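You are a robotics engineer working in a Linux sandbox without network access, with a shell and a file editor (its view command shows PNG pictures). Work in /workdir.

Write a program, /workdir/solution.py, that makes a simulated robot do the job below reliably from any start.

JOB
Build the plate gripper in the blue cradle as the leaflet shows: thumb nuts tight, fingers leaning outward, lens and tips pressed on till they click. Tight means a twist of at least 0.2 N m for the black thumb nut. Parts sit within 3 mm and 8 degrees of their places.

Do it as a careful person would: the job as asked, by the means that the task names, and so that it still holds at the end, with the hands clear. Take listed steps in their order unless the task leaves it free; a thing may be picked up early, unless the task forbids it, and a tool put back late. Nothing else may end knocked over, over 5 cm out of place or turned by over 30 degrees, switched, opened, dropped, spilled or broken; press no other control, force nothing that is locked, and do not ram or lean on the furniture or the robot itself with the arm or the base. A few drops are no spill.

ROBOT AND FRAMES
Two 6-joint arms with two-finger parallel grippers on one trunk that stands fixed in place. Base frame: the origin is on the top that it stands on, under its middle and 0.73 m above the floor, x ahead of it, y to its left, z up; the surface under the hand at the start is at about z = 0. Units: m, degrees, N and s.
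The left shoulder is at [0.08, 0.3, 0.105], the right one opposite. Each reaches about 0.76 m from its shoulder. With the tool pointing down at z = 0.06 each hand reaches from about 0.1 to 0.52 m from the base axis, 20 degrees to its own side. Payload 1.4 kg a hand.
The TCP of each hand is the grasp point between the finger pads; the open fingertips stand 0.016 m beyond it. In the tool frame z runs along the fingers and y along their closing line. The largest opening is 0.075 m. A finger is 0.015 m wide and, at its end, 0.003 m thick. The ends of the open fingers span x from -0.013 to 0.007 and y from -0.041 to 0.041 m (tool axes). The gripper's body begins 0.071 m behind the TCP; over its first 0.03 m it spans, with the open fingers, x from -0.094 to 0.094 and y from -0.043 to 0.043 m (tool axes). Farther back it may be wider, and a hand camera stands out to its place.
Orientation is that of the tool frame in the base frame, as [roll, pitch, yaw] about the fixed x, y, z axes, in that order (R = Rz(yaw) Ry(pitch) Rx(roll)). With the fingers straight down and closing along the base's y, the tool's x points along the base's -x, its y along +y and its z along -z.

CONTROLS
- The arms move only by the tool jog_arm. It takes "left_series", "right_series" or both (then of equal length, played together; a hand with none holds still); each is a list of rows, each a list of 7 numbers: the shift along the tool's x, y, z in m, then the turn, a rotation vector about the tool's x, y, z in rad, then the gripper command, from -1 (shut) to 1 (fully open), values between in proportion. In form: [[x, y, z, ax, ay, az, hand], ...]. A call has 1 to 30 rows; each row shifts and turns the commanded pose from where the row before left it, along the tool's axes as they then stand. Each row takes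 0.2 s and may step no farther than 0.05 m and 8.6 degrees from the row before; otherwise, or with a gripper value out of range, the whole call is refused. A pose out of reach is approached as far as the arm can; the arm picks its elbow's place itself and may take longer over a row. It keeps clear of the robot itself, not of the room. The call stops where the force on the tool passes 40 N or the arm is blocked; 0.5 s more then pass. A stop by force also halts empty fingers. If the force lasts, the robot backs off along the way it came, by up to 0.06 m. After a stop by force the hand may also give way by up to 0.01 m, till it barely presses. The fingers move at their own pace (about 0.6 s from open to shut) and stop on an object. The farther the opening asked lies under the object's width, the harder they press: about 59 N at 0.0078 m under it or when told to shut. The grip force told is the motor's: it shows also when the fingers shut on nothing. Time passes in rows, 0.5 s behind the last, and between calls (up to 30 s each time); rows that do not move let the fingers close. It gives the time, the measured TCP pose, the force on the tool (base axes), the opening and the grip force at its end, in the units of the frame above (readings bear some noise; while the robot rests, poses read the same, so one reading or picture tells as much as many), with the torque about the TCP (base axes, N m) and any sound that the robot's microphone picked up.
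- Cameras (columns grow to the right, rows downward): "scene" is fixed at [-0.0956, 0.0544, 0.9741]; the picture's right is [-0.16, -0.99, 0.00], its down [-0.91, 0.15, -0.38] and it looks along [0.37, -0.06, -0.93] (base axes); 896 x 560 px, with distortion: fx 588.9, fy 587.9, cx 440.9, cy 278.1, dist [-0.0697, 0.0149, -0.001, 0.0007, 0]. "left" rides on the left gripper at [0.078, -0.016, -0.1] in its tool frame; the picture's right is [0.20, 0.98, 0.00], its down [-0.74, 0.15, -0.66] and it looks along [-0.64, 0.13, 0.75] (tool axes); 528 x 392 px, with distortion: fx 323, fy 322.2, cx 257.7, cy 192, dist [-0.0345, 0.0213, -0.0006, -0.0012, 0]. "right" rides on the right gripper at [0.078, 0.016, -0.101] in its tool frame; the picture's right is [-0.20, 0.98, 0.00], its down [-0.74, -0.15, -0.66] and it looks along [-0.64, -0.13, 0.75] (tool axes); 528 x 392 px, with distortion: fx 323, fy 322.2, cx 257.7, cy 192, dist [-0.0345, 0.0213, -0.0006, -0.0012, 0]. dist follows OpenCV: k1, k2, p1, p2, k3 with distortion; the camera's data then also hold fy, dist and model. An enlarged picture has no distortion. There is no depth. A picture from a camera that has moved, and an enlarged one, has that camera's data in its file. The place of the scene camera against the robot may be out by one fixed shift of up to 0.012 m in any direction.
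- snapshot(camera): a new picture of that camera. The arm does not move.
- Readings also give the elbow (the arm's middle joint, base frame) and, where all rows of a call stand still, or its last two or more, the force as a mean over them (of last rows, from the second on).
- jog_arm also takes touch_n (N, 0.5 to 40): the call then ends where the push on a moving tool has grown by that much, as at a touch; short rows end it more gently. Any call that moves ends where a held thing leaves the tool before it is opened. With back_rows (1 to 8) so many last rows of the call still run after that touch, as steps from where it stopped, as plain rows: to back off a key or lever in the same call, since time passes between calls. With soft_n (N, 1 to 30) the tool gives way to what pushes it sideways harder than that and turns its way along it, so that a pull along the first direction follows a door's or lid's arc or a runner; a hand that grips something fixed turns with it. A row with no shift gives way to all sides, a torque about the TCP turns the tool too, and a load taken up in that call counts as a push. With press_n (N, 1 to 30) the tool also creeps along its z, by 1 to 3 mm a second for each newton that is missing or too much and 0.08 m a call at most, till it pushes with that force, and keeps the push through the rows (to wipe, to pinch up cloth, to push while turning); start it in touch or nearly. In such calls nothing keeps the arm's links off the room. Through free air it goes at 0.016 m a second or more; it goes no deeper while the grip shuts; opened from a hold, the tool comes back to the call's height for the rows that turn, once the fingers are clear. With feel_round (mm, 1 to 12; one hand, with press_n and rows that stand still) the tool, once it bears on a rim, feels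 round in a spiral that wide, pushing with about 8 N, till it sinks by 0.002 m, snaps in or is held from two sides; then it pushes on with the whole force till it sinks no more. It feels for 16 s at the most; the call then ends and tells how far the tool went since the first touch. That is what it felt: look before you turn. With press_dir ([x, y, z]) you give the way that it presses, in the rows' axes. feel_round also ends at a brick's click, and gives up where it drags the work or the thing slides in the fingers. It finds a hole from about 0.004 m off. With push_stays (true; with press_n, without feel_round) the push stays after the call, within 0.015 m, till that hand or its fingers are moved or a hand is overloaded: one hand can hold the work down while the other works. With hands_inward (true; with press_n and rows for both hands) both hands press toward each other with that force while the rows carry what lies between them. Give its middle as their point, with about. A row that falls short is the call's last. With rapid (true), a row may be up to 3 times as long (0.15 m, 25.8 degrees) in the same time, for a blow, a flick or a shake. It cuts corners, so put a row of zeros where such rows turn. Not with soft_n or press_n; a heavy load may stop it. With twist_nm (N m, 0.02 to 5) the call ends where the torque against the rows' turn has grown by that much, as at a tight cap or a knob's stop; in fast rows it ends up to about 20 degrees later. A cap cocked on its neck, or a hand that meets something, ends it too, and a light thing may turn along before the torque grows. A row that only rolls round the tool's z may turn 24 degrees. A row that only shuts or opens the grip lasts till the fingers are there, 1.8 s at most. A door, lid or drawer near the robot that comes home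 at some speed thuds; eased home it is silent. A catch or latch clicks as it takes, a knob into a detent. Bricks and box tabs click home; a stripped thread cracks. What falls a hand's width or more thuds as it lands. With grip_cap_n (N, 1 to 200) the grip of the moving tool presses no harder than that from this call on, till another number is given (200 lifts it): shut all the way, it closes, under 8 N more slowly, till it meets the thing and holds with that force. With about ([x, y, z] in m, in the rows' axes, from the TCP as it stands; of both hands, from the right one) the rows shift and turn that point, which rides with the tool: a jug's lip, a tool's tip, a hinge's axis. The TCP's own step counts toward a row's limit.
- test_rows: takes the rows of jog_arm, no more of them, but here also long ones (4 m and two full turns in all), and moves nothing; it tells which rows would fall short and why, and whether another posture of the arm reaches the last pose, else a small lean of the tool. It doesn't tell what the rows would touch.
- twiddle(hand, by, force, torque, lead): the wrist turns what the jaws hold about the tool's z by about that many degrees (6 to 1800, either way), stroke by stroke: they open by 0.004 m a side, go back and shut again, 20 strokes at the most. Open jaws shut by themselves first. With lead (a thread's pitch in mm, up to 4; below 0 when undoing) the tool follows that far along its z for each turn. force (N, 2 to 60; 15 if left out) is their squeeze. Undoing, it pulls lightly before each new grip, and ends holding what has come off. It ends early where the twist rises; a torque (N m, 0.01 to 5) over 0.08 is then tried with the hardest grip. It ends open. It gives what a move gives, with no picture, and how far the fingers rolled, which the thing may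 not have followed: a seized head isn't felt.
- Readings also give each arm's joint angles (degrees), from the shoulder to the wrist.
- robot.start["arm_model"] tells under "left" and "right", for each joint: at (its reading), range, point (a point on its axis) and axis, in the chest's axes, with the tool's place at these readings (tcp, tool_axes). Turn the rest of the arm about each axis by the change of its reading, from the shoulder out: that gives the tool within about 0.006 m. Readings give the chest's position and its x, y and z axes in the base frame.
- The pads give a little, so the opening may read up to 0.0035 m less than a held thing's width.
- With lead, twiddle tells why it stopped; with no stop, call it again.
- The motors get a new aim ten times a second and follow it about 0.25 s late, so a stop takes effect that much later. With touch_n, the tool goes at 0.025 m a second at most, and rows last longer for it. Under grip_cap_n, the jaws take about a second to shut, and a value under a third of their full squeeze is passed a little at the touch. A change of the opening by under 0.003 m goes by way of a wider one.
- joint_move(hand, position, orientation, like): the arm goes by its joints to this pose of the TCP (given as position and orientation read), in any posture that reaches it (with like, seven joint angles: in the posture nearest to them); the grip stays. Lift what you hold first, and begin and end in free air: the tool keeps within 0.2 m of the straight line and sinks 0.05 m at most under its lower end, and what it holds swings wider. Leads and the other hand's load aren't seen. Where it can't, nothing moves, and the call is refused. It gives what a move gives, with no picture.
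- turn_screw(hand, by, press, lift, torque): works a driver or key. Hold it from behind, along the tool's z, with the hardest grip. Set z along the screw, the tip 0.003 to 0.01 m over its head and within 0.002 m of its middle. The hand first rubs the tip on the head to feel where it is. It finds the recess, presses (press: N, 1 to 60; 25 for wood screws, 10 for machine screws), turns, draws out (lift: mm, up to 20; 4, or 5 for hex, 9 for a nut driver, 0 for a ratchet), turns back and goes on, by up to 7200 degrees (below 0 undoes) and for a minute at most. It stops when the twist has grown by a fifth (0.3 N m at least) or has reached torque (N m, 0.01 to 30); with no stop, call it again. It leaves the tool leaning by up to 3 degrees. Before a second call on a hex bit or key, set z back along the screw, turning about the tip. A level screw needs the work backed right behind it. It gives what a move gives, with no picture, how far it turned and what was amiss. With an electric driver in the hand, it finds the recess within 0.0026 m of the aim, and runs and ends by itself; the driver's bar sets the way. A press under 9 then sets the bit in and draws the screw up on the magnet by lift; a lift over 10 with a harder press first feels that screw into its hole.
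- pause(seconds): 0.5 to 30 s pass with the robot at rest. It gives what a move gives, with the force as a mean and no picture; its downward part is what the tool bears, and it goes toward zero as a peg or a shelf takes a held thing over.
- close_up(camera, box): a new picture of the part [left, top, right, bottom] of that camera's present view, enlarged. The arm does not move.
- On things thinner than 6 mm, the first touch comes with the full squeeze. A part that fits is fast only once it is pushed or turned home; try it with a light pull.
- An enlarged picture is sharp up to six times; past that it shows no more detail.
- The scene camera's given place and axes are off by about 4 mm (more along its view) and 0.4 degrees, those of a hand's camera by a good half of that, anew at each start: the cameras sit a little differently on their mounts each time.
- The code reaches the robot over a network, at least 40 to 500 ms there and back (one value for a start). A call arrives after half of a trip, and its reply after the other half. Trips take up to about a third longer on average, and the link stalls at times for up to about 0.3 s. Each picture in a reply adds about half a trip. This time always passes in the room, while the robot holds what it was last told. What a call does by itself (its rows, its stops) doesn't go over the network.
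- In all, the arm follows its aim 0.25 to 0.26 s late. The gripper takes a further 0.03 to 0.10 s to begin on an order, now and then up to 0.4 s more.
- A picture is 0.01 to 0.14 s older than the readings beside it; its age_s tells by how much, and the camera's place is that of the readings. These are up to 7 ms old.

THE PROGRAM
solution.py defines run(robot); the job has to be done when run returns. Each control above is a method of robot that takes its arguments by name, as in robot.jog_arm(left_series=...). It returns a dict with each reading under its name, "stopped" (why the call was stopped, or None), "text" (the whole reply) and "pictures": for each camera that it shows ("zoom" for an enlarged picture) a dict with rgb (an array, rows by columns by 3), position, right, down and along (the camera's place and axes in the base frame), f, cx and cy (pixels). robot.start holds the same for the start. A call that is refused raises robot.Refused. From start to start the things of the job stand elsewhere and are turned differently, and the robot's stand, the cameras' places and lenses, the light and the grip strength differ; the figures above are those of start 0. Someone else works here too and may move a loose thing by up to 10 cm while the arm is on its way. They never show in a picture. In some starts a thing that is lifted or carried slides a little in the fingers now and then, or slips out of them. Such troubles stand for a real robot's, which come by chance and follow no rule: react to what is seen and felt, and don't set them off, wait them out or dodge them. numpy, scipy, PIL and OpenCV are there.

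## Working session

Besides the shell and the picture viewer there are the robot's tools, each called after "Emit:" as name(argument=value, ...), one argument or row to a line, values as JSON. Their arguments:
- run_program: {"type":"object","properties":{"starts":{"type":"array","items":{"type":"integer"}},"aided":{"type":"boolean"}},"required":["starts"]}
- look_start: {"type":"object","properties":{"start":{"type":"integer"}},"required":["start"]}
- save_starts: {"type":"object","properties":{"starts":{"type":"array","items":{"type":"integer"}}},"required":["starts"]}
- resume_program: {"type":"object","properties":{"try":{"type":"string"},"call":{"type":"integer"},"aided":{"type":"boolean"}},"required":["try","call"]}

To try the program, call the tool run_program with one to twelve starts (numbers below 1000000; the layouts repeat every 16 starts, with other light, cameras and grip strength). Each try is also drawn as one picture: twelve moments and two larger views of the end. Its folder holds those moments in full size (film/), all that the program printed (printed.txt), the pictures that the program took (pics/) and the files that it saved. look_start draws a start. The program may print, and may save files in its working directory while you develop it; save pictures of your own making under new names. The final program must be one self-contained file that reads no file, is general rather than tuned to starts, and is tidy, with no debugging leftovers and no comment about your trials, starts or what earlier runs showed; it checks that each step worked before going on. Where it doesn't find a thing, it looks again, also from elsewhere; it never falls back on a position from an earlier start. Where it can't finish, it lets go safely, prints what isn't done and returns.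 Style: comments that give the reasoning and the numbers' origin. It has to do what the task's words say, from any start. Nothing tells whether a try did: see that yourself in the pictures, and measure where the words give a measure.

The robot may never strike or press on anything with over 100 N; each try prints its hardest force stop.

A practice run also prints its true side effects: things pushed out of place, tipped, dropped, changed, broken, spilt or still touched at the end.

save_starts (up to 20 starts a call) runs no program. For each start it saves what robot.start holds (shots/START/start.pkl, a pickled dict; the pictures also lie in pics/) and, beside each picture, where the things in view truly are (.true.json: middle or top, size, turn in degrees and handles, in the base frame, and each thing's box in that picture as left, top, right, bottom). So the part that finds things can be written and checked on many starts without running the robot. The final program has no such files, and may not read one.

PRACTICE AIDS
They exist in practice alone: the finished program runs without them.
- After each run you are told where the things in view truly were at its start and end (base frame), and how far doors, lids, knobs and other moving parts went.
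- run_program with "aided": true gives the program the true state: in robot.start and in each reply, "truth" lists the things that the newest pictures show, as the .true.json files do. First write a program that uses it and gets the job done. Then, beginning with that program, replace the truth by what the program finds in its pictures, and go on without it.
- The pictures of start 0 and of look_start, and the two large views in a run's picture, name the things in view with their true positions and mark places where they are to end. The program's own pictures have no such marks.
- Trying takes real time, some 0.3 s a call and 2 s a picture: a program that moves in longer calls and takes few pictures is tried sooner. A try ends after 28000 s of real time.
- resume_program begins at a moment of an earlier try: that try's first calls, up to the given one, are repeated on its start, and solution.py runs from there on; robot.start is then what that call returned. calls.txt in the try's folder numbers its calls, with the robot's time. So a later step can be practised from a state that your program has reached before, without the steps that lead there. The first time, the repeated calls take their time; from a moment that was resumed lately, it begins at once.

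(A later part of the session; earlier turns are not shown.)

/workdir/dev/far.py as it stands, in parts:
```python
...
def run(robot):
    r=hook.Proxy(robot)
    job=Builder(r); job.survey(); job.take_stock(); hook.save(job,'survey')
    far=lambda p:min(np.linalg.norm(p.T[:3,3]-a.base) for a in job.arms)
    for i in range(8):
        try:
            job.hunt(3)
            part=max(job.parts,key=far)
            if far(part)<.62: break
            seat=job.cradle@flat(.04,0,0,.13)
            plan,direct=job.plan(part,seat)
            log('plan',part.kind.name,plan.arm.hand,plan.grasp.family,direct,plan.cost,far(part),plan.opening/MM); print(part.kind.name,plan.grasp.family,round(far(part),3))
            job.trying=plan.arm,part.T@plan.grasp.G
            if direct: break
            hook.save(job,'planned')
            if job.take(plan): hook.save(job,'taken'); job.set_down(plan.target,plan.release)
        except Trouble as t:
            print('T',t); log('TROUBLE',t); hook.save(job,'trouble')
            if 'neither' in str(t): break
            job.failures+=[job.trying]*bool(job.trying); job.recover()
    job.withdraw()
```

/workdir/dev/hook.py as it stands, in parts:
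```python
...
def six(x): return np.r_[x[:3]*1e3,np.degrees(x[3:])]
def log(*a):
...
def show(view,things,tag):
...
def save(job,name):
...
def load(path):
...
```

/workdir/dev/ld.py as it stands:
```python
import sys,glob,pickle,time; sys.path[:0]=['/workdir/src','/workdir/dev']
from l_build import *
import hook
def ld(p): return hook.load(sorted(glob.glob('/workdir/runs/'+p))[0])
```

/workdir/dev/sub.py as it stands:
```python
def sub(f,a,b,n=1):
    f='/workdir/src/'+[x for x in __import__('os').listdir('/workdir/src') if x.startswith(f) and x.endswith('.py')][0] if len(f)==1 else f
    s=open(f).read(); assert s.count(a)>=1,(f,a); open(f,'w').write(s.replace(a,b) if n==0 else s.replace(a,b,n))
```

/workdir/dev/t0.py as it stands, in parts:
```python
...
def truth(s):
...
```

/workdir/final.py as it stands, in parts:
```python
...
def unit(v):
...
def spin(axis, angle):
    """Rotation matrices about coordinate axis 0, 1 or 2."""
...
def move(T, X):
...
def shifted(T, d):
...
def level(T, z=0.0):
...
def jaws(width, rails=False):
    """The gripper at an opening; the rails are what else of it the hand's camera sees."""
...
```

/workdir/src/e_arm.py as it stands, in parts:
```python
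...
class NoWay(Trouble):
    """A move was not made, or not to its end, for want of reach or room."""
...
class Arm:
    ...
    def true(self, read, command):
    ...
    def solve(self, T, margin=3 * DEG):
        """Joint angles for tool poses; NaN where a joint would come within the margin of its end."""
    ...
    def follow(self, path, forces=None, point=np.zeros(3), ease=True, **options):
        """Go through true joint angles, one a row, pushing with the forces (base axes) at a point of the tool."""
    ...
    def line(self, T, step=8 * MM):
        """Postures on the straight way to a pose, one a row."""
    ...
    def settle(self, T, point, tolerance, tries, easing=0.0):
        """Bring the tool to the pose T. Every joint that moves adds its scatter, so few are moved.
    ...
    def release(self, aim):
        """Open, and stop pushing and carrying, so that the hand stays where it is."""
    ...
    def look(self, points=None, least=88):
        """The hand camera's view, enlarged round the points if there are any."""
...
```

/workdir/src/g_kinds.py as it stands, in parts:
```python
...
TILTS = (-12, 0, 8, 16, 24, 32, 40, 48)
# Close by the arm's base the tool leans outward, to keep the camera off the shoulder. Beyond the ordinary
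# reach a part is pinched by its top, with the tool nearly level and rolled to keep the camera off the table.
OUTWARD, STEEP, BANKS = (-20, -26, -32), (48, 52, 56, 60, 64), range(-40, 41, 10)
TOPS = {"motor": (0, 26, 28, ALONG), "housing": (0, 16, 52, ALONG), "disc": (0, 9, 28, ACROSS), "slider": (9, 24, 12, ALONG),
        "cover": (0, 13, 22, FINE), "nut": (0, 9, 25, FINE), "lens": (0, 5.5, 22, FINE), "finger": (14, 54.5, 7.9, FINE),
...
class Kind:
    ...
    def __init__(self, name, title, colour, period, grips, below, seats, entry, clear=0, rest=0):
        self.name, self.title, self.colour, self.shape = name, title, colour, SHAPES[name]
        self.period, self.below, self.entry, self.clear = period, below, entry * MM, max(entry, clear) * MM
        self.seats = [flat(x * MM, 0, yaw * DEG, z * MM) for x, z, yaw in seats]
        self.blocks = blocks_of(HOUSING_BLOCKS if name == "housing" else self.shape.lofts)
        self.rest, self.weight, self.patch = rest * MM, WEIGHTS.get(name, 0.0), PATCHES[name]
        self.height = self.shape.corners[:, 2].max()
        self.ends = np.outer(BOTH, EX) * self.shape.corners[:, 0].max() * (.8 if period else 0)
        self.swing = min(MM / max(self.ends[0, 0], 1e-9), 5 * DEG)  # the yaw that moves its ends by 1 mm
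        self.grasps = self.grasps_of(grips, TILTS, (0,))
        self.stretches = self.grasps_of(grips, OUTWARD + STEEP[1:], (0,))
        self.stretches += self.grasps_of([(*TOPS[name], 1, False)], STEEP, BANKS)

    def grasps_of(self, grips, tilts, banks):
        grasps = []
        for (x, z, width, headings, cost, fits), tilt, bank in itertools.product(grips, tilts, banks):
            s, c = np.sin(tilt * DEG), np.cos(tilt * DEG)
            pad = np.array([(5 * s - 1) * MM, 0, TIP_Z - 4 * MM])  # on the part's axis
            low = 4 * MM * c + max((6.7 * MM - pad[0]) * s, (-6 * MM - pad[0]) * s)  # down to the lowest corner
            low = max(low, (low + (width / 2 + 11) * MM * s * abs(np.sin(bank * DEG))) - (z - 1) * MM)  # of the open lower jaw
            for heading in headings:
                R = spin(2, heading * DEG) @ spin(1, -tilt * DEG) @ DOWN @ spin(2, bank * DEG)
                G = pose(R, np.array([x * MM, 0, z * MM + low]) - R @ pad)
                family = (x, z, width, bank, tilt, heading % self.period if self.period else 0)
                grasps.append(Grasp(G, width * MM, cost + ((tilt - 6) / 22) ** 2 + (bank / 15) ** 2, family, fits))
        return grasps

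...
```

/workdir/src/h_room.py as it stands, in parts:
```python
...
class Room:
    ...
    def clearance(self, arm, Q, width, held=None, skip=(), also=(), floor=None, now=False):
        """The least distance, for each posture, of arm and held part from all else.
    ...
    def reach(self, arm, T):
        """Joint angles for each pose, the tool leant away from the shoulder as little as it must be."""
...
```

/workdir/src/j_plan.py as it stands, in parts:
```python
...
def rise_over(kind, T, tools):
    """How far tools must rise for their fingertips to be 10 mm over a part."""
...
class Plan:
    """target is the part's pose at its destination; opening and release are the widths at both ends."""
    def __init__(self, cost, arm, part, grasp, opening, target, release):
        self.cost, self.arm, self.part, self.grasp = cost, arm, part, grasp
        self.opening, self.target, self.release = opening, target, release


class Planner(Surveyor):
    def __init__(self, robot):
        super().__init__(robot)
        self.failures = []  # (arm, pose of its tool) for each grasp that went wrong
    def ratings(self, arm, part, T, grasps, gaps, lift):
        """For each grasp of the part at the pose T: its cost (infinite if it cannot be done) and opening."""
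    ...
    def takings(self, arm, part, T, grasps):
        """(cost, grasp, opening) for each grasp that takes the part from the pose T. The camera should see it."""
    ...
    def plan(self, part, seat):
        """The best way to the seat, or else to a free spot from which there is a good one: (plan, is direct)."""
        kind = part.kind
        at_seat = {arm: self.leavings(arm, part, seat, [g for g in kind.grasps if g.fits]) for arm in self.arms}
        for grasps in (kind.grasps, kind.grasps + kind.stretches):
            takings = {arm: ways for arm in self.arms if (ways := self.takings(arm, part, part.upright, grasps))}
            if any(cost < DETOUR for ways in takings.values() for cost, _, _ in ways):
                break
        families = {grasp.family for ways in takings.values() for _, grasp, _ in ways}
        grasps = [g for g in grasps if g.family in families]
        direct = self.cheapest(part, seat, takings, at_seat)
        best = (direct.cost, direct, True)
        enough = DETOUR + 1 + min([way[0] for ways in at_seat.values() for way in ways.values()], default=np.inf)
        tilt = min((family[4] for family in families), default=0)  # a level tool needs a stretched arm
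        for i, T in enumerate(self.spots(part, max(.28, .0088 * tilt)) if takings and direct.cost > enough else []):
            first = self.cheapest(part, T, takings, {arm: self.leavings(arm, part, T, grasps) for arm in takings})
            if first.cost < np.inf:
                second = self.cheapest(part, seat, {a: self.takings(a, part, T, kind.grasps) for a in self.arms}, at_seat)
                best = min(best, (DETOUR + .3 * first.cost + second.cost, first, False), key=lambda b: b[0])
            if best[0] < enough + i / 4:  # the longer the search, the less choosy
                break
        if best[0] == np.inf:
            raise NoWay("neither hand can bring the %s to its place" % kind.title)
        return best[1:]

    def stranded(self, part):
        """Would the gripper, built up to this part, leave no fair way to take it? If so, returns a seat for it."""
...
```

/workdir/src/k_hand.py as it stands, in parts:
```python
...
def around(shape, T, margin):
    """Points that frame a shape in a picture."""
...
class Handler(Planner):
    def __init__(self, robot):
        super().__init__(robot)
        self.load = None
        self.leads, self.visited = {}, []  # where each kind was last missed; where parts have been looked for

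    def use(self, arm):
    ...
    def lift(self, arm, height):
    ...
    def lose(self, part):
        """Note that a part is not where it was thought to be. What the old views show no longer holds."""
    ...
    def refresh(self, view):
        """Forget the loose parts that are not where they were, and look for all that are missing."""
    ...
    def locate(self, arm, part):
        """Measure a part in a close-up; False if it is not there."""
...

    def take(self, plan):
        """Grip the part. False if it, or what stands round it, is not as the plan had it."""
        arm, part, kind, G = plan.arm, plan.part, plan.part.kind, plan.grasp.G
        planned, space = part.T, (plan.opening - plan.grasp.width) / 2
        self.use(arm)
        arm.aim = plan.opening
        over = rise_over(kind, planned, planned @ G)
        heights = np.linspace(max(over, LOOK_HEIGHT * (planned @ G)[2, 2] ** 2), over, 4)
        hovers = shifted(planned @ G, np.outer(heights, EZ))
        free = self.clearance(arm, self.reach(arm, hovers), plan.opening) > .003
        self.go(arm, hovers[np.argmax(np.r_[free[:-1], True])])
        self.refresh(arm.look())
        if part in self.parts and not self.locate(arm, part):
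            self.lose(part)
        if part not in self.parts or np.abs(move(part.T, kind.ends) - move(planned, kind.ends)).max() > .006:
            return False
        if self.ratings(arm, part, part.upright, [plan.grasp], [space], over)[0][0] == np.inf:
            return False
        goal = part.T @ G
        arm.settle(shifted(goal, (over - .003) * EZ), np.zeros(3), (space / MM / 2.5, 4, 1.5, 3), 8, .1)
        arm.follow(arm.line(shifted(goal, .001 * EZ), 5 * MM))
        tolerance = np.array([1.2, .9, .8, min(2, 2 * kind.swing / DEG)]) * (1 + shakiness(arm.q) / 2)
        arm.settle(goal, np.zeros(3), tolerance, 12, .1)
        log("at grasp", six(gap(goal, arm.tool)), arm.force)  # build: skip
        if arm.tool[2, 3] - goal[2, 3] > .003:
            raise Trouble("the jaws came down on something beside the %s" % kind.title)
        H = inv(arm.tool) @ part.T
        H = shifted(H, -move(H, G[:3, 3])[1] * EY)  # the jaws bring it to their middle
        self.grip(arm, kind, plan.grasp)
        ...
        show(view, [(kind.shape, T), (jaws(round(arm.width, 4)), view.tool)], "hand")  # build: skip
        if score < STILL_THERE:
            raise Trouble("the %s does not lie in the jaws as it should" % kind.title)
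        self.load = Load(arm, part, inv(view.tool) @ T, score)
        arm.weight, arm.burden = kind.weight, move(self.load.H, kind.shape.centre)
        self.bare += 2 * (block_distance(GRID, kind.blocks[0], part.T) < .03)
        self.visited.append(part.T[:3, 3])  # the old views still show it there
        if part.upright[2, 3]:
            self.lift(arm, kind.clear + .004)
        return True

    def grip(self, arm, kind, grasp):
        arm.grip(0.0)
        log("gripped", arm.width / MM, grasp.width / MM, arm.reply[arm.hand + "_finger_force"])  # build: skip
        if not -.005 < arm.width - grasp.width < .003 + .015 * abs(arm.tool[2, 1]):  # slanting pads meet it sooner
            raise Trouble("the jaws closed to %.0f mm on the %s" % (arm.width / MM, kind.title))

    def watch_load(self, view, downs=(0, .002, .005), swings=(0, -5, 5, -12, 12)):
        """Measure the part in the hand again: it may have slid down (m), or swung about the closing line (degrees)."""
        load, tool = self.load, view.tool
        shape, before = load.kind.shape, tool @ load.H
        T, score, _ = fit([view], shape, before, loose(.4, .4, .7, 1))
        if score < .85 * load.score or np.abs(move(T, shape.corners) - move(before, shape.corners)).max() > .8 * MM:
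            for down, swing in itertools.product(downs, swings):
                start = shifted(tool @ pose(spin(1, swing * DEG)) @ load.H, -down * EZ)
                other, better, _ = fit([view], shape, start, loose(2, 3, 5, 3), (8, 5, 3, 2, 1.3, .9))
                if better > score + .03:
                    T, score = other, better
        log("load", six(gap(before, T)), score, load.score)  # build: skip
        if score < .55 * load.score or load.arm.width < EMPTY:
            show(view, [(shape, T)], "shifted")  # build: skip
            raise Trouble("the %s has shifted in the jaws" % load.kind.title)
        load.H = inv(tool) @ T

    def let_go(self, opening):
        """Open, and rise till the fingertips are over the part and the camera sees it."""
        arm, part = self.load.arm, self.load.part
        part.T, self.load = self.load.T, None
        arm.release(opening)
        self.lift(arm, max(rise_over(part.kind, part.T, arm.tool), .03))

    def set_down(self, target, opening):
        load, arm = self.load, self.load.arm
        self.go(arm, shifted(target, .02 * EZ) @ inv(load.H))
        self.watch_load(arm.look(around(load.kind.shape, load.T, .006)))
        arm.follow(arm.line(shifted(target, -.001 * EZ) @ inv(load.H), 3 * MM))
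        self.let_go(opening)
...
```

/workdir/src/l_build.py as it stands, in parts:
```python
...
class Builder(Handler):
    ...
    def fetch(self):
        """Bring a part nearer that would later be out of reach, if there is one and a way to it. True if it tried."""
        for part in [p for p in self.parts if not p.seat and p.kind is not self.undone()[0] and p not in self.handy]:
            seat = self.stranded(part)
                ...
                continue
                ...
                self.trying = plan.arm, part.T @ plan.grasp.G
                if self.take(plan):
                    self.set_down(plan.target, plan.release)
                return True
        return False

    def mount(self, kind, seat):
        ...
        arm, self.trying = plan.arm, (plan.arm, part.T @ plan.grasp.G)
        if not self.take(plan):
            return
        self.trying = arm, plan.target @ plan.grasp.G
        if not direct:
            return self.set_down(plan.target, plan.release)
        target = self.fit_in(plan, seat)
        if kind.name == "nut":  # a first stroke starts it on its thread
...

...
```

View /workdir/pics/m0.png

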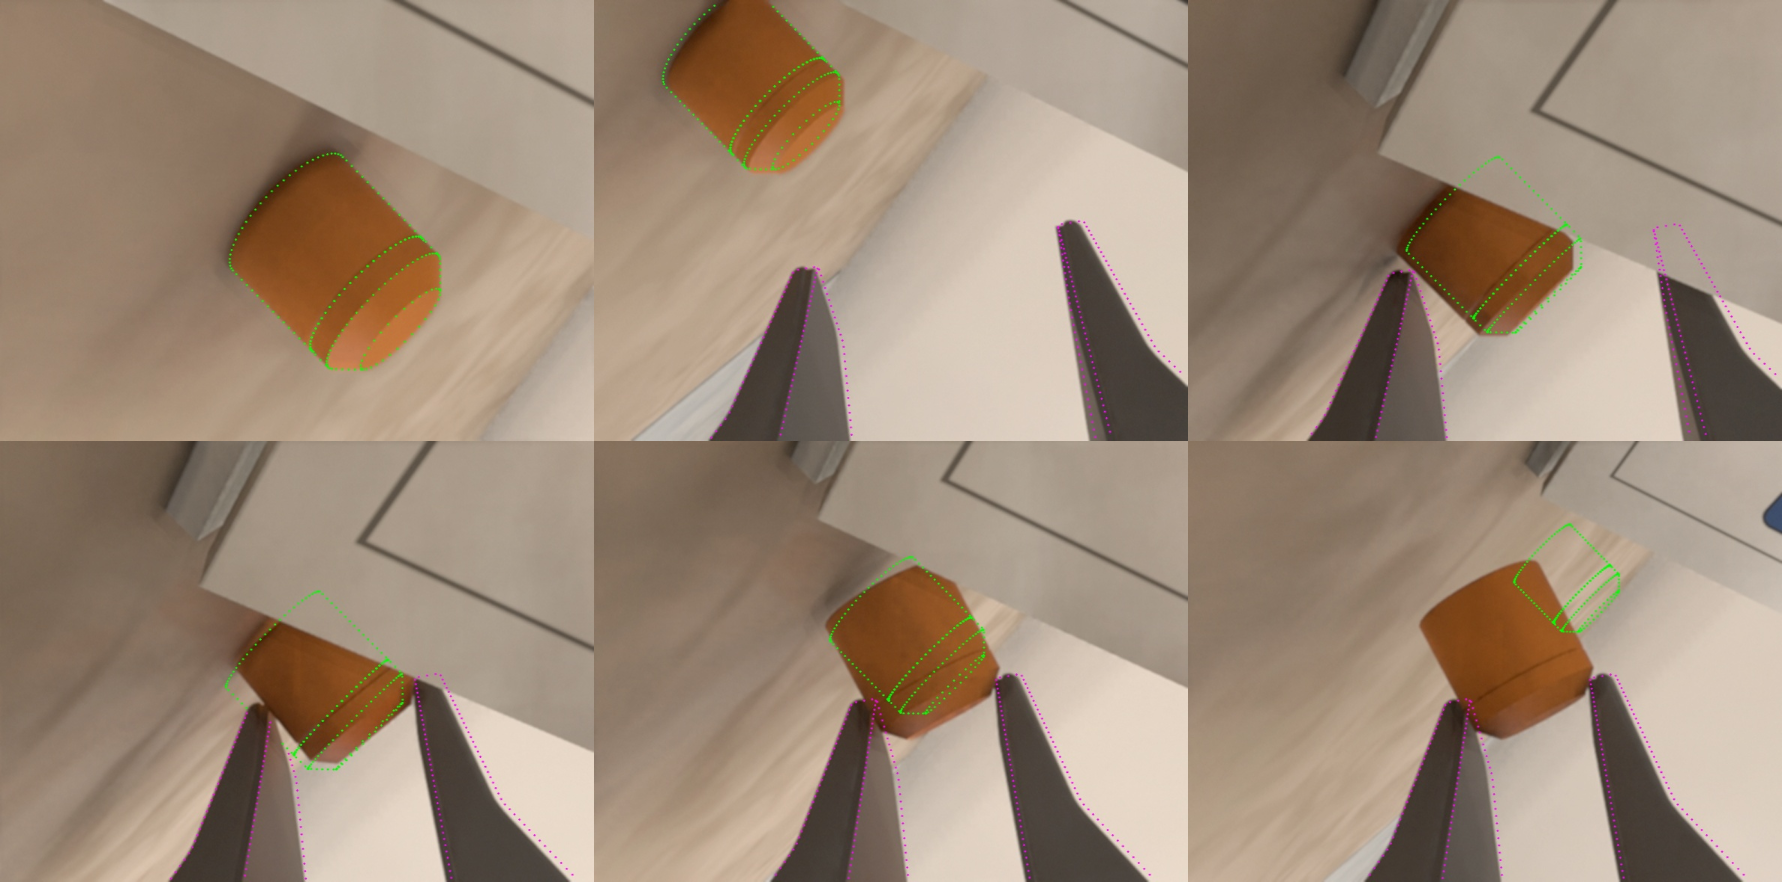

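```bash
cd /workdir/runs; grep -h " plan " 03[0-2]_*/log.txt | sed 's/.*plan //' | awk '{print $1,$3,$4,$5,$6,$7,$9}' | awk '$5!="0," || $6+0>40 || $6+0<-12' | sort | uniq -c; cd ../dev; cat lay.py | head -20; python - <<'E'
import json,glob,numpy as np
for s in range(16):
    fs=glob.glob('/workdir/shots/%d/pics/*scene.true.json'%s)
    if not fs: print(s,'none'); continue
    d=json.load(open(fs[0])); d=d if isinstance(d,list) else d.get('things',d)
    out=[]
    for t in d:
        p=np.array(t.get('middle',t.get('top')))
        r=min(np.hypot(p[0]-.05,p[1]-y) for y in(.3,-.3))
        if r>.58 and 'leaflet' not in t['name'] and r<.8: out.append((t['name'],round(r,3)))
    print(s,out)
E
```

```text
      1 cover (0, 32, 75) True 2.14 29.00
      2 cover (0, 8, 150) True 0.02 29.00
      1 cover (0, 8, 150) True 0.03 29.00
      1 cover (0, 8, 165) True 0.05 29.00
      1 cover (0, 8, 165) True 0.06 29.00
      1 cover (0, 8, 90) True 0.04 29.00
      2 cover (0, 8, 90) True 0.07 29.00
      1 disc (0, 0, 90) True 0.65 39.00
      1 disc (0, 0, 90) True 1.16 39.00
      1 disc (0, 1.8, 32, 0, -20, False
      2 disc (0, 1.8, 32, 0, -26, False
      1 disc (0, 16, 75) True 0.83 39.00
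      1 disc (0, 16, 75) True 0.84 39.00
      1 disc (0, 32, 90) True 1.86 39.00
      1 disc (0, 40, 30) False 3.35 39.00
      1 disc (0, 8, 75) True 0.30 39.00
      1 disc (0, 8, 75) True 1.80 39.00
      1 disc (0, 8, 90) True 0.06 39.00
      1 disc (0, 8, 90) True 0.08 39.00
      1 disc (0, 8, 90) True 0.12 39.00
      1 disc (0, 8, 90) True 0.14 39.00
      1 disc (0, 8, 90) True 0.17 39.00
      1 finger (0, 0, 0) True 0.68 31.00
      1 finger (0, 16, 0) True 0.52 31.00
      1 finger (0, 16, 180) True 0.32 31.00
      1 finger (0, 24, 0) True 1.01 31.00
      1 finger (0, 32, 0) False 2.07 31.00
      1 finger (0, 8, 0) True 0.08 31.00
      1 finger (0, 8, 0) True 0.14 31.00
      1 finger (0, 8, 0) True 0.16 31.00
      1 finger (0, 8, 0) True 0.22 31.00
      1 finger (0, 8, 0) True 0.25 31.00
      2 finger (0, 8, 180) True 0.08 31.00
      1 finger (0, 8, 180) True 0.10 31.00
      1 finger (0, 8, 180) True 0.24 31.00
      1 finger (14, 54.5, 7.9, 0, 48, False
      1 finger (2, 8, 135) False 2.18 14.90
      1 finger (2, 8, 255) False 2.09 14.90
      1 housing (0, 8, 0) True 0.08 59.00
      1 housing (0, 8, 0) True 0.09 59.00
      2 housing (0, 8, 0) True 0.10 59.00
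      2 housing (0, 8, 0) True 0.13 59.00
      1 housing (0, 8, 0) True 0.16 59.00
      1 housing (0, 8, 0) True 0.17 59.00
      1 lens (0, 0, 0) True 0.52 29.00
      1 lens (0, 16, 0) True 0.55 29.00
      1 lens (0, 16, 0) True 0.58 29.00
      1 lens (0, 8, 0) True 0.02 29.00
      1 lens (0, 8, 0) True 0.03 29.00
      1 lens (0, 8, 0) True 0.10 29.00
      1 lens (0, 8, 0) True 0.17 29.00
      1 lens (0, 8, 0) True 0.20 29.00
      1 lens (0, 8, 0) True 0.21 29.00
      1 motor (0, 8, 0) True 0.09 35.00
      1 motor (0, 8, 0) True 0.10 35.00
      1 motor (0, 8, 0) True 0.13 35.00
      1 motor (0, 8, 0) True 0.26 35.00
      1 motor (0, 8, 0) True 0.33 35.00
      1 motor (0, 8, 0) True 0.42 35.00
      1 motor (0, 8, 0) True 0.45 35.00
      1 nut (0, 16, 0) True 0.50 32.00
      1 nut (0, 16, 0) True 0.69 32.00
      1 nut (0, 16, 0) True 0.71 32.00
      2 nut (0, 24, 0) True 1.17 32.00
      2 nut (0, 8, 0) True 0.01 32.00
      2 nut (0, 8, 0) True 0.02 32.00
      3 nut (0, 8, 0) True 0.03 32.00
      1 nut (0, 8, 0) True 0.05 32.00
      1 nut (0, 8, 0) True 0.11 32.00
      1 nut (0, 8, 0) True 0.18 32.00
      1 nut (0, 8, 0) True 0.22 32.00
      1 nut (0, 8, 0) True 0.54 32.00
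      1 slider (0, 0, 180) True 0.10 23.00
      1 slider (0, 0, 180) True 0.30 23.00
      1 slider (0, 0, 180) True 0.32 23.00
      1 slider (0, 40, 180) True 3.65 23.00
      1 slider (0, 8, 0) True 0.23 23.00
      1 slider (0, 8, 180) True 0.05 23.00
      1 slider (0, 8, 180) True 0.08 23.00
      1 slider (1, 0, 90) True 0.58 21.00
      1 slider (1, 32, 270) True 2.17 21.00
      1 slider (1, 32, 270) True 2.25 21.00
      1 slider (1, 8, 270) True 0.15 21.00
      1 slider (1, 8, 270) True 0.23 21.00
      1 slider (1, 8, 270) True 0.25 21.00
      1 slider (1, 8, 90) True 0.17 21.00
      1 slider (1, 8, 90) True 0.34 21.00
      1 slider (1, 8, 90) True 0.35 21.00
      1 slider (1, 8, 90) True 0.52 21.00
      4 tip (0, 16, 0) True 0.21 24.00
      1 tip (0, 16, 0) True 0.26 24.00
      1 tip (0, 16, 0) True 0.27 24.00
      1 tip (0, 16, 0) True 0.28 24.00
      1 tip (0, 16, 0) True 0.49 24.00
      1 tip (0, 16, 0) True 0.56 24.00
      1 tip (0, 24, 0) True 1.13 24.00
      1 tip (0, 8, 0) True 0.23 24.00
      1 tip (0, 8, 0) True 0.27 24.00
      1 tip (0, 8, 0) True 0.56 24.00
from t0 import *
import os
class R: Refused=KeyError
def cradles():
    if os.path.exists('/workdir/dev/cradles.pkl'): return pickle.load(open('/workdir/dev/cradles.pkl','rb'))
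    out={}
    for s in range(16):
        S=pickle.load(open(f'/workdir/shots/{s}/start.pkl','rb'))
        p=undist(S['pictures']['scene']); v=View(p,camera_pose(p))
        body=[(SHAPES[n],T) for n,T in tposes(s)]
        best=max((fit([v],body,pose(p=[x,y,0]),loose(20,20,1,1),(5,3,2,1.3,.9)) for x in(-.01,0,.01) for y in(-.01,0,.01)),key=lambda f:f[1])
        v.place(inv(best[0])@v.camera,[])
        L=np.log(v.rgb+10.); G=v.ground(np.dstack(np.meshgrid(np.arange(896),np.arange(560))))
        lf=[t for t in truth(s) if t['name']=='leaflet'][0]; LT=flat(*lf['centre'][:2],lf['yaw']*DEG)
        m=((L[...,2]-L[...,0])>.45)&(G[...,0]>.1)&(G[...,0]<.5)&(abs(G[...,1])<.45)
        sp=v.ground(middle_of(blobs(m,100)[0]),.015)
        C,sc,H=search(v,CRADLE,flat(sp[0],sp[1],np.arange(0,180,5)*DEG),.06,loose(30,.1,.1,5))
        out[s]=flat(C[0,3],C[1,3],yaw_of(C)); print(s,round(best[1],2),round(sc,2),C[:2,3],yaw_of(C)/DEG,lf['centre'],lf['yaw'],lf['size'])
    pickle.dump(out,open('/workdir/dev/cradles.pkl','wb')); return out
if __name__=='__main__': cradles()Traceback (most recent call last):
  File "<stdin>", line 9, in <module>
  File "<stdin>", line 9, in <genexpr>
IndexError: too many indices for array: array is 0-dimensional, but 1 were indexed
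```

```bash
cd /workdir/dev; cat t0.py p0.py; python - <<'E'
from t0 import *
for s in range(16):
    out=[]
    for t in truth(s):
        p=t['centre']; r=min(np.hypot(p[0]-.05,p[1]-y) for y in(.3,-.3))
        if r>.56 and 'leaflet' not in t['name'] and r<.8: out.append((t['name'],float(round(r,3))))
    print(s,out)
E
```

```text
from dbg import *
from i_survey import *
import hook,json
NAMES={'drive motor':'motor','gripper housing':'housing','crank disc':'disc','gripper cover':'cover','jaw slider':'slider','gripper finger':'finger','lamp lens':'lens','black thumb nut':'nut','finger tip':'tip'}
def truth(s):
    out={}
    for c in('scene','left','right'):
        for t in json.load(open(f'/workdir/shots/{s%16}/pics/000_{c}.true.json'))['things']: out[t['name'],tuple(t['centre'])]=t
    return list(out.values())
def tposes(s): return [(NAMES[t['name']],flat(*t['centre'][:2],t['yaw']*DEG)@pose(p=[-.004*(t['name']=='gripper finger'),0,0])) for t in truth(s) if t['name'] in NAMES]
def compare(job,s):
    used=[]
    for n,T in tposes(s):
        c=[p for p in job.parts if p.kind.name==n and np.linalg.norm(p.T[:2,3]-T[:2,3])<.03]
        if not c: print('  MISSING',n,T[:2,3]); continue
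        p=c[0]; used.append(p); print('  %-8s'%n,six(gap(p.kind.twin(T,p.T),p.T)).round(1),round(p.score,2))
    for p in job.parts:
        if p not in used: print('  EXTRA',p.kind.name,p.T[:3,3],round(p.score,2))
if __name__=='__main__':
    job=hook.load(sys.argv[1]); s=int(sys.argv[2]); compare(job,s)
    print(job.cradle[:2,3],yaw_of(job.cradle)/DEG,job.leaflet[:2,3],yaw_of(job.leaflet)/DEG)
    for a in job.arms: print(a.errors[:3]/DEG,six(a.errors[3]),six(gap(a.told_mount,a.mount)))
    ims=[]
    for v in job.views:
        im=None
        for sh,T in job.solids(): im=draw(v,sh,T,im,k=1)
        ims.append(im)
    mont(ims,'/workdir/pics/m0.png',4,scale=.75)
from lay import *
from j_plan import *
def room(s,seed=0):
    rng=np.random.default_rng(seed*100+s)
    r=R(); r.start=pickle.load(open(f'/workdir/shots/{s}/start.pkl','rb')); job=Planner(r)
    for a in job.arms:
        a.errors[0]=rng.normal(size=6)*np.array([.5,.7,.5,0,.7,1])*DEG; a.errors[0,3]=rng.choice([-1,1])*rng.uniform(2,6)*DEG
        a.errors[4,:3]=forward(a.told_base,a.home)[:3,3]-forward(a.told_base,a.home+a.errors[0])[:3,3]
        put(a,stance(a,35))
    job.cradle=cradles()[s]; lf=[t for t in truth(s) if t['name']=='leaflet'][0]
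    job.leaflet=flat(*lf['centre'][:2],(lf['yaw']+90)*DEG)@pose(p=[-.0965,0,0])
    n=job.leaflet[:2,0]; job.outline=np.array([[*n,-n@job.leaflet[:2,3]-.2],[-1,0,-.3]])
    job.parts=[Part(KINDS[n],T) for n,T in tposes(s)]
    for i,n in enumerate(n for n in NEEDED if job.missing(n)>0): job.parts.append(Part(KINDS[n],flat(.2,.38-.76*i,1.)))
    return job
def put(a,q):
    T=forward(a.told_base,a.as_read(q)); a.command=a.as_read(q)
    a.read=a.as_read(q); a.reply=dict(a.reply); a.reply[a.hand+'_position']=T[:3,3]; a.reply[a.hand+'_orientation']=Rotation.from_matrix(T[:3,:3]).as_euler('xyz',degrees=True)
if __name__=='__main__':
  for s in map(int,sys.argv[2:]):
    job=room(s,int(sys.argv[1])); out=[]; t0=time.time()
    for kind in KINDS.values():
        belows=[None] if kind.below=='cradle' else [p for p in job.parts if p.kind.name==kind.below]
        for b in belows:
            for seat in kind.seats:
                S=(job.cradle if b is None else b.T)@seat
                part=min((p for p in job.parts if p.kind is kind and not p.seat),key=lambda p:np.linalg.norm(p.T[:3,3]-S[:3,3])); txt=kind.name[:3]
                for k in range(3):
                    try: plan,direct=job.plan(part,S)
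                    except Trouble: txt+=':FAIL'; break
                    txt+=':%s%d/%d(%.1f)'%(plan.arm.hand[0],plan.grasp.family[1],plan.grasp.family[4],plan.cost); part.T=plan.target
                    if direct: break
                part.T=S; part.seat=(b,0); out.append(txt)
    print(s,'%.0fs'%(time.time()-t0),' '.join(out))
0 []
1 []
2 []
3 [('gripper cover', 0.573), ('jaw slider', 0.602), ('gripper finger', 0.662)]
4 []
5 []
6 []
7 []
8 [('jaw slider', 0.588)]
9 []
10 []
11 []
12 []
13 [('gripper finger', 0.604), ('lamp lens', 0.571), ('finger tip', 0.719)]
14 []
15 []
```

```bash
cd /workdir/dev; cp -r ../src src_037; python - <<'E'
from sub import sub
sub('g','''# Close by the arm's base the tool leans outward, to keep the camera off the shoulder. Beyond the ordinary
# reach a part is pinched by its top, with the tool nearly level and rolled to keep the camera off the table.
OUTWARD, STEEP, BANKS = (-20, -26, -32), (48, 52, 56, 60, 64), range(-40, 41, 10)
''','''# Close by the arm's base the tool leans outward, to keep the camera off the shoulder. Far out a part is taken
# by its top, with the tool nearly level; at the very end of the reach also rolled, to keep the camera off the table.
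OUTWARD, STEEP, BANKS = (-20, -26, -32), (48, 52, 56, 60, 64), (-40, -30, -20, -10, 10, 20, 30, 40)
''')
sub('g','''        self.stretches = self.grasps_of(grips, OUTWARD + STEEP[1:], (0,))
        self.stretches += self.grasps_of([(*TOPS[name], 1, False)], STEEP, BANKS)
''','''        top = [(*TOPS[name], 1, False)]
        self.stretches = self.grasps_of(grips, OUTWARD + STEEP[1:], (0,)) + self.grasps_of(top, STEEP, (0,))
        self.pinches = self.grasps_of(top, STEEP, BANKS)
''')
sub('g','''            low = max(low, (low + (width / 2 + 11) * MM * s * abs(np.sin(bank * DEG))) - (z - 1) * MM)  # of the open lower jaw
''','''            low += max((width / 2 + 11) * s * abs(np.sin(bank * DEG)) + 1 - z, 0) * MM  # rolled, one open jaw hangs lower
''')
sub('j','''        if best[0] == np.inf:
            raise NoWay("neither hand can bring the %s to its place" % kind.title)
        return best[1:]
''','''        return best[1:] if best[0] < np.inf else (self.dragging(part), False)

    def dragging(self, part):
        """The plan that draws a part nearest to an arm, straight along the table, in a slanting pinch."""
        options, steps = [], np.arange(.01, .16, .01)
        for arm in self.arms:
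            inward = unit((arm.base - part.T[:3, 3]) * [1, 1, 0])
            pinches = sorted(self.takings(arm, part, part.upright, part.kind.pinches), key=lambda taking: taking[0])
            for (cost, grasp, opening), turn in itertools.product(pinches[:4], range(-60, 61, 15)):
                poses = shifted(part.upright, np.outer(steps, spin(2, turn * DEG) @ inward))
                Q = arm.solve(poses @ grasp.G, 4 * DEG)
                room = self.clearance(arm, Q, opening, (part.kind, inv(grasp.G)), [part], floor=-1)
                n = np.argmin(np.r_[room > np.minimum(.2 * steps, .015), False])
                if n > 2:  # a centimetre gained is worth as much as half a unit of cost
                    cost += 50 * np.linalg.norm(poses[n - 1, :3, 3] - arm.base)
                    options.append(Plan(cost, arm, part, grasp, opening, poses[n - 1], opening))
        if not options:
            raise NoWay("neither hand can bring the %s to its place" % part.kind.title)
        return min(options, key=lambda plan: plan.cost)
''')
sub('k','''    def take(self, plan):
        """Grip the part. False if it, or what stands round it, is not as the plan had it."""
        arm, part, kind, G = plan.arm, plan.part, plan.part.kind, plan.grasp.G
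        planned, space = part.T, (plan.opening - plan.grasp.width) / 2
        self.use(arm)
        arm.aim = plan.opening
        over = rise_over(kind, planned, planned @ G)
        heights = np.linspace(max(over, LOOK_HEIGHT * (planned @ G)[2, 2] ** 2), over, 4)
        hovers = shifted(planned @ G, np.outer(heights, EZ))
        free = self.clearance(arm, self.reach(arm, hovers), plan.opening) > .003
        self.go(arm, hovers[np.argmax(np.r_[free[:-1], True])])
        self.refresh(arm.look())
        if part in self.parts and not self.locate(arm, part):
            self.lose(part)
        if part not in self.parts or np.abs(move(part.T, kind.ends) - move(planned, kind.ends)).max() > .006:
            return False
        if self.ratings(arm, part, part.upright, [plan.grasp], [space], over)[0][0] == np.inf:
            return False
        goal = part.T @ G
        arm.settle(shifted(goal, (over - .003) * EZ), np.zeros(3), (space / MM / 2.5, 4, 1.5, 3), 8, .1)
''','''    def approach(self, plan):
        """Hover over the part and measure it. False if it, or what stands round it, is not as the plan had it."""
        arm, part, kind = plan.arm, plan.part, plan.part.kind
        planned, tool = part.T, part.T @ plan.grasp.G
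        self.use(arm)
        arm.aim = plan.opening
        over = rise_over(kind, planned, tool)
        heights = np.r_[np.linspace(max(over, LOOK_HEIGHT * tool[2, 2] ** 2), over, 4), max(over, LOOK_HEIGHT)]
        hovers = shifted(tool, np.outer(heights, EZ))
        free = self.clearance(arm, self.reach(arm, hovers), plan.opening) > .003
        hidden = self.hidden(planned[:3, 3] + kind.height / 4 * EZ, (hovers @ arm.mount)[:, :3, 3], [part])
        self.go(arm, hovers[np.argmax(2 * free - hidden) if free.any() else 3])
        self.refresh(arm.look())
        if part in self.parts and not self.locate(arm, part):
            self.lose(part)
        if part not in self.parts or np.abs(move(part.T, kind.ends) - move(planned, kind.ends)).max() > .006:
            return False
        return self.ratings(arm, part, part.upright, [plan.grasp], [plan.space], over)[0][0] < np.inf

    def take(self, plan):
        """Grip the part under the hand, and measure it in the jaws."""
        arm, part, kind, G = plan.arm, plan.part, plan.part.kind, plan.grasp.G
        goal = part.T @ G
        over = shifted(goal, (rise_over(kind, part.T, goal) - .003) * EZ)
        arm.settle(over, np.zeros(3), (plan.space / MM / 2.5, 4, 1.5, 3), 8, .1)
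''')
sub('k','''            self.lift(arm, kind.clear + .004)
        return True

    def grip(self, arm, kind, grasp):
        arm.grip(0.0)
''','''            self.lift(arm, kind.clear + .004)

    def drag(self, plan):
        """Pinch the part under the hand lightly, and draw it along the table; lifted, it would tip in the jaws.

        The lower jaw bears on the table with 2 N all the while, or the upper one would ride over the part.
        """
        arm, part, G = plan.arm, plan.part, plan.grasp.G

        def stroke(T, first):
            path = arm.line(shifted(T @ G, -.002 * EZ), 4 * MM)
            bearing = np.clip(np.arange(-len(path), 4) / 2 + .5, first, 1)
            arm.follow(path + path[-1:] * 4, np.outer(bearing, -2 * EZ), TIP_Z * EZ, False)

        arm.follow(arm.line(shifted(part.T @ G, rise_over(part.kind, part.T, part.T @ G) * EZ), 5 * MM))
        stroke(part.T, 0)
        log("at pinch", six(gap(part.T @ G, arm.tool)), arm.force)  # build: skip
        self.grip(arm, part.kind, plan.grasp, 12)
        self.visited.append(part.T[:3, 3])
        try:
            stroke(plan.target, 1)
        finally:
            part.T = level(arm.tool @ inv(G))
        log("dragged", six(gap(plan.target @ G, arm.tool)), arm.force, arm.width / MM)  # build: skip
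        show(arm.look(around(part.kind.shape, part.T, .01)), [part.solid], "dragged")  # build: skip
        arm.release(plan.release)
        self.lift(arm, .04)

    def shift(self, plan):
        """Bring the part under the hand to a handier spot."""
        if plan.grasp in plan.part.kind.pinches:
            return self.drag(plan)
        self.take(plan)
        self.set_down(plan.target, plan.release)

    def grip(self, arm, kind, grasp, force=200):
        arm.grip(0.0, grip_cap_n=force)
''')
sub('j','''        self.opening, self.target, self.release = opening, target, release
''','''        self.opening, self.target, self.release = opening, target, release

    @property
    def space(self):
        return (self.opening - self.grasp.width) / 2
''')
sub('l','''                if self.take(plan):
                    self.set_down(plan.target, plan.release)
''','''                if self.approach(plan):
                    self.shift(plan)
''')
sub('l','''        if not self.take(plan):
            return
        self.trying = arm, plan.target @ plan.grasp.G
        if not direct:
            return self.set_down(plan.target, plan.release)
''','''        if not self.approach(plan):
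            return
        if not direct:
            return self.shift(plan)
        self.take(plan)
        self.trying = arm, plan.target @ plan.grasp.G
''')
sub('far.py',"if job.take(plan): hook.save(job,'taken'); job.set_down(plan.target,plan.release)","if job.approach(plan): job.shift(plan)")
sub('far.py',"if far(part)<.62: break","if far(part)<.55 or i>5: break")
E
grep -n "trying" ../src/*.py; cat > q13h.py <<'E'
from ld import *
for d in ('036_start13','036_start29','036_start45','036_start61'):
    job=ld(d+'/s*survey*'); t0=time.time()
    far=lambda p:min(np.linalg.norm(p.T[:3,3]-a.base) for a in job.arms)
    part=max(job.parts,key=far); seat=job.stranded(part)
    pl,direct=job.plan(part,seat); print(d,pl.grasp.family,direct,round(pl.cost,1),pl.target[:2,3],pl.opening,'%.0fs'%(time.time()-t0))
    part.T=pl.target; print('  stranded',job.stranded(part) is not None)
    pl,direct=job.plan(part,seat); print('  ',pl.grasp.family,direct,round(pl.cost,1),pl.target[:2,3],pl.opening,'%.0fs'%(time.time()-t0))
E
python q13h.py
```

```text
../src/l_build.py:27:        self.trying = None  # the arm and the grasp of the step in hand
../src/l_build.py:257:        self.trying = arm, nut.upright @ grasp.G
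../src/l_build.py:292:                self.trying = plan.arm, part.T @ plan.grasp.G
../src/l_build.py:307:        arm, self.trying = plan.arm, (plan.arm, part.T @ plan.grasp.G)
../src/l_build.py:313:        self.trying = arm, plan.target @ plan.grasp.G
../src/l_build.py:361:                if self.trying and not (self.load and self.load.arm.width < EMPTY):  # a slip is not the grasp's fault
../src/l_build.py:362:                    self.failures += [self.trying] * (3 if isinstance(trouble, NoWay) else 1)
../src/l_build.py:366:            self.trying = None
036_start13 (0, 10.5, 17, 40, 64, 0) False 42.6 [ 0.7  -0.17] 0.031 6s
  stranded False
   (0, 2.5, 17, 0, 48, 0) False 5.9 [ 0.42 -0.1 ] 0.031 25s
036_start29 (0, 10.5, 17, 40, 64, 0) False 42.3 [ 0.71 -0.18] 0.031 5s
  stranded False
   (0, 2.5, 17, 0, 48, 0) False 6.7 [ 0.42 -0.1 ] 0.031 27s
036_start45 (0, 10.5, 17, 40, 64, 0) False 40.0 [ 0.7  -0.17] 0.031 7s
  stranded False
   (0, 2.5, 17, 0, 48, 0) False 5.9 [ 0.42 -0.1 ] 0.031 27s
036_start61 (0, 10.5, 17, 40, 64, 0) False 39.5 [ 0.71 -0.18] 0.031 4s
  stranded False
   (0, 2.5, 17, 0, 48, 0) False 6.1 [ 0.42 -0.1 ] 0.031 21s
```

```bash
cd /workdir/dev; python - <<'E'
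from sub import sub
sub('l','''        self.trying = None  # the arm and the grasp of the step in hand
''','')
sub('k','''        self.load = None
        self.leads''','''        self.load = None
        self.trying = None  # the arm and the pose of its tool, for the step in hand
        self.leads''')
sub('l','''                self.trying = plan.arm, part.T @ plan.grasp.G
''','')
sub('l','''        arm, self.trying = plan.arm, (plan.arm, part.T @ plan.grasp.G)
''','''        arm = plan.arm
''')
sub('l','''        self.trying = arm, plan.target @ plan.grasp.G
''','')
sub('k','''        planned, tool = part.T, part.T @ plan.grasp.G
''','''        planned, tool = part.T, part.T @ plan.grasp.G
        self.trying = arm, tool
''')
sub('k','''            self.lift(arm, kind.clear + .004)

''','''            self.lift(arm, kind.clear + .004)
        self.trying = arm, plan.target @ G

''')
sub('far.py',"            job.trying=plan.arm,part.T@plan.grasp.G\n","")
E
cd ..; cp dev/far.py solution.py; python -c "import solution"
```

```text
(no output)
```

Emit:
run_program(
  starts=[13,29,45,61],
)

```text
start 13: the program ran to its end; ended at 445 s after 141 calls; force stops 0; side effects: none; picture: runs/038_start13/film.png
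truly, at the start (base frame, m): drive motor middle [0.266, -0.294, 0.025], turned -176.0 degrees; gripper housing middle [0.249, 0.035, 0.02], turned 30.0 degrees; crank disc middle [0.467, -0.069, 0.008], turned 170.0 degrees; gripper cover middle [0.462, -0.474, 0.014], turned -104.0 degrees; jaw slider middle [0.369, -0.051, 0.017], turned -154.0 degrees; gripper finger middle [0.52, -0.138, 0.032], turned -171.0 degrees; jaw slider middle [0.545, -0.232, 0.017], turned -60.0 degrees; gripper finger middle [0.653, -0.339, 0.032], turned 171.0 degrees; lamp lens middle [0.621, -0.28, 0.009], turned 140.0 degrees; black thumb nut middle [0.277, 0.211, 0.008], turned 164.0 degrees; finger tip middle [0.556, -0.087, 0.009], turned 146.0 degrees; black thumb nut middle [0.312, -0.017, 0.008], turned -64.0 degrees; finger tip middle [0.751, -0.141, 0.009], turned -131.0 degrees; leaflet middle [0.604, 0.08, 0.133], turned -45.0 degrees
truly, at the end (base frame, m): drive motor middle [0.266, -0.294, 0.025], turned -176.0 degrees; gripper housing middle [0.249, 0.035, 0.02], turned 30.0 degrees; crank disc middle [0.467, -0.069, 0.008], turned 170.0 degrees; gripper cover middle [0.462, -0.474, 0.014], turned -104.0 degrees; jaw slider middle [0.369, -0.051, 0.017], turned -154.0 degrees; gripper finger middle [0.52, -0.138, 0.032], turned -171.0 degrees; jaw slider middle [0.545, -0.232, 0.017], turned -60.0 degrees; gripper finger middle [0.37, 0.101, 0.032], turned 180.0 degrees; lamp lens middle [0.621, -0.28, 0.009], turned 140.0 degrees; black thumb nut middle [0.277, 0.211, 0.008], turned 164.0 degrees; finger tip middle [0.556, -0.087, 0.009], turned 146.0 degrees; black thumb nut middle [0.312, -0.017, 0.008], turned -64.0 degrees; finger tip middle [0.46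, -0.141, 0.009], turned -123.0 degrees
tip (0, 10.5, 17, 40, 64, 0) 0.725
tip (0, 10.5, 17, 0, 52, 0) 0.679
tip (0, 10.5, 17, 0, 52, 0) 0.678
finger (0, 5, 24, 0, 40, 180) 0.611
lens (0, 2.5, 22, 0, 32, 0) 0.576

start 29: the program ran to its end; ended at 503 s after 149 calls; force stops 0; side effects: none; picture: runs/038_start29/film.png
truly, at the start (base frame, m): drive motor middle [0.266, -0.294, 0.025], turned -176.0 degrees; gripper housing middle [0.249, 0.035, 0.02], turned 30.0 degrees; crank disc middle [0.467, -0.069, 0.008], turned 170.0 degrees; gripper cover middle [0.462, -0.474, 0.014], turned -104.0 degrees; jaw slider middle [0.369, -0.051, 0.017], turned -154.0 degrees; gripper finger middle [0.52, -0.138, 0.032], turned -171.0 degrees; jaw slider middle [0.545, -0.232, 0.017], turned -60.0 degrees; gripper finger middle [0.653, -0.339, 0.032], turned 171.0 degrees; lamp lens middle [0.621, -0.28, 0.009], turned 140.0 degrees; black thumb nut middle [0.277, 0.211, 0.008], turned 164.0 degrees; finger tip middle [0.556, -0.087, 0.009], turned 146.0 degrees; black thumb nut middle [0.312, -0.017, 0.008], turned -64.0 degrees; finger tip middle [0.751, -0.141, 0.009], turned -131.0 degrees; leaflet middle [0.604, 0.08, 0.133], turned -45.0 degrees
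truly, at the end (base frame, m): drive motor middle [0.266, -0.294, 0.025], turned -176.0 degrees; gripper housing middle [0.249, 0.035, 0.02], turned 30.0 degrees; crank disc middle [0.467, -0.069, 0.008], turned 170.0 degrees; gripper cover middle [0.462, -0.474, 0.014], turned -104.0 degrees; jaw slider middle [0.369, -0.051, 0.017], turned -154.0 degrees; gripper finger middle [0.52, -0.138, 0.032], turned -171.0 degrees; jaw slider middle [0.545, -0.232, 0.017], turned -60.0 degrees; gripper finger middle [0.372, 0.101, 0.032], turned -180.0 degrees; lamp lens middle [0.621, -0.28, 0.009], turned 140.0 degrees; black thumb nut middle [0.277, 0.211, 0.008], turned 164.0 degrees; finger tip middle [0.556, -0.087, 0.009], turned 146.0 degrees; black thumb nut middle [0.312, -0.017, 0.008], turned -64.0 degrees; finger tip middle [0.74, -0.157, 0.008], turned 129.0 degrees
tip (0, 10.5, 17, 40, 64, 0) 0.727
T stopped in row 12 (right hand): the held thing left the tool; the commanded pose is now the measured one
tip (0, 10.5, 17, 40, 64, 0) 0.7
tip (0, 10.5, 17, 40, 64, 0) 0.711
finger (0, 5, 24, 0, 40, 180) 0.612
lens (0, 2.5, 22, 0, 32, 0) 0.576

start 45: the program ran to its end; ended at 388 s after 126 calls; force stops 0; side effects: none; picture: runs/038_start45/film.png
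truly, at the start (base frame, m): drive motor middle [0.266, -0.294, 0.025], turned -176.0 degrees; gripper housing middle [0.249, 0.035, 0.02], turned 30.0 degrees; crank disc middle [0.467, -0.069, 0.008], turned 170.0 degrees; gripper cover middle [0.462, -0.474, 0.014], turned -104.0 degrees; jaw slider middle [0.369, -0.051, 0.017], turned -154.0 degrees; gripper finger middle [0.52, -0.138, 0.032], turned -171.0 degrees; jaw slider middle [0.545, -0.232, 0.017], turned -60.0 degrees; gripper finger middle [0.653, -0.339, 0.032], turned 171.0 degrees; lamp lens middle [0.621, -0.28, 0.009], turned 140.0 degrees; black thumb nut middle [0.277, 0.211, 0.008], turned 164.0 degrees; finger tip middle [0.556, -0.087, 0.009], turned 146.0 degrees; black thumb nut middle [0.312, -0.017, 0.008], turned -64.0 degrees; finger tip middle [0.751, -0.141, 0.009], turned -131.0 degrees; leaflet middle [0.604, 0.08, 0.133], turned -45.0 degrees
truly, at the end (base frame, m): drive motor middle [0.266, -0.294, 0.025], turned -176.0 degrees; gripper housing middle [0.249, 0.035, 0.02], turned 30.0 degrees; crank disc middle [0.467, -0.069, 0.008], turned 170.0 degrees; gripper cover middle [0.462, -0.474, 0.014], turned -104.0 degrees; jaw slider middle [0.369, -0.051, 0.017], turned -154.0 degrees; gripper finger middle [0.52, -0.138, 0.032], turned -171.0 degrees; jaw slider middle [0.545, -0.232, 0.017], turned -60.0 degrees; gripper finger middle [0.372, 0.099, 0.032], turned 180.0 degrees; lamp lens middle [0.621, -0.28, 0.009], turned 140.0 degrees; black thumb nut middle [0.277, 0.211, 0.008], turned 164.0 degrees; finger tip middle [0.556, -0.087, 0.009], turned 146.0 degrees; black thumb nut middle [0.312, -0.017, 0.008], turned -64.0 degrees; finger tip middle [0.418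, -0.102, 0.009], turned -115.0 degrees
tip (0, 10.5, 17, 40, 64, 0) 0.729
tip (0, 2.5, 17, 0, 48, 0) 0.667
tip (0, 2.5, 17, 0, 48, 0) 0.667
finger (0, 5, 24, 0, 40, 180) 0.613
lens (0, 2.5, 22, 0, 32, 0) 0.57

start 61: the program ran to its end; ended at 433 s after 136 calls; force stops 0; side effects: none; picture: runs/038_start61/film.png
truly, at the start (base frame, m): drive motor middle [0.266, -0.294, 0.025], turned -176.0 degrees; gripper housing middle [0.249, 0.035, 0.02], turned 30.0 degrees; crank disc middle [0.467, -0.069, 0.008], turned 170.0 degrees; gripper cover middle [0.462, -0.474, 0.014], turned -104.0 degrees; jaw slider middle [0.369, -0.051, 0.017], turned -154.0 degrees; gripper finger middle [0.52, -0.138, 0.032], turned -171.0 degrees; jaw slider middle [0.545, -0.232, 0.017], turned -60.0 degrees; gripper finger middle [0.653, -0.339, 0.032], turned 171.0 degrees; lamp lens middle [0.621, -0.28, 0.009], turned 140.0 degrees; black thumb nut middle [0.277, 0.211, 0.008], turned 164.0 degrees; finger tip middle [0.556, -0.087, 0.009], turned 146.0 degrees; black thumb nut middle [0.312, -0.017, 0.008], turned -64.0 degrees; finger tip middle [0.751, -0.141, 0.009], turned -131.0 degrees; leaflet middle [0.604, 0.08, 0.133], turned -45.0 degrees
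truly, at the end (base frame, m): drive motor middle [0.266, -0.294, 0.025], turned -176.0 degrees; gripper housing middle [0.249, 0.035, 0.02], turned 30.0 degrees; crank disc middle [0.467, -0.069, 0.008], turned 170.0 degrees; gripper cover middle [0.462, -0.474, 0.014], turned -104.0 degrees; jaw slider middle [0.369, -0.051, 0.017], turned -154.0 degrees; gripper finger middle [0.52, -0.138, 0.032], turned -171.0 degrees; jaw slider middle [0.545, -0.232, 0.017], turned -60.0 degrees; gripper finger middle [0.374, 0.1, 0.032], turned 180.0 degrees; lamp lens middle [0.621, -0.28, 0.009], turned 140.0 degrees; black thumb nut middle [0.277, 0.211, 0.008], turned 164.0 degrees; finger tip middle [0.556, -0.087, 0.009], turned 146.0 degrees; black thumb nut middle [0.312, -0.017, 0.008], turned -64.0 degrees; finger tip middle [0.707, -0.166, 0.008], turned -80.0 degrees
tip (0, 10.5, 17, 40, 64, 0) 0.72
tip (0, 2.5, 17, 0, 48, 0) 0.667
finger (0, 5, 24, 0, 40, 180) 0.61
lens (0, 2.5, 22, 0, 32, 0) 0.573
```

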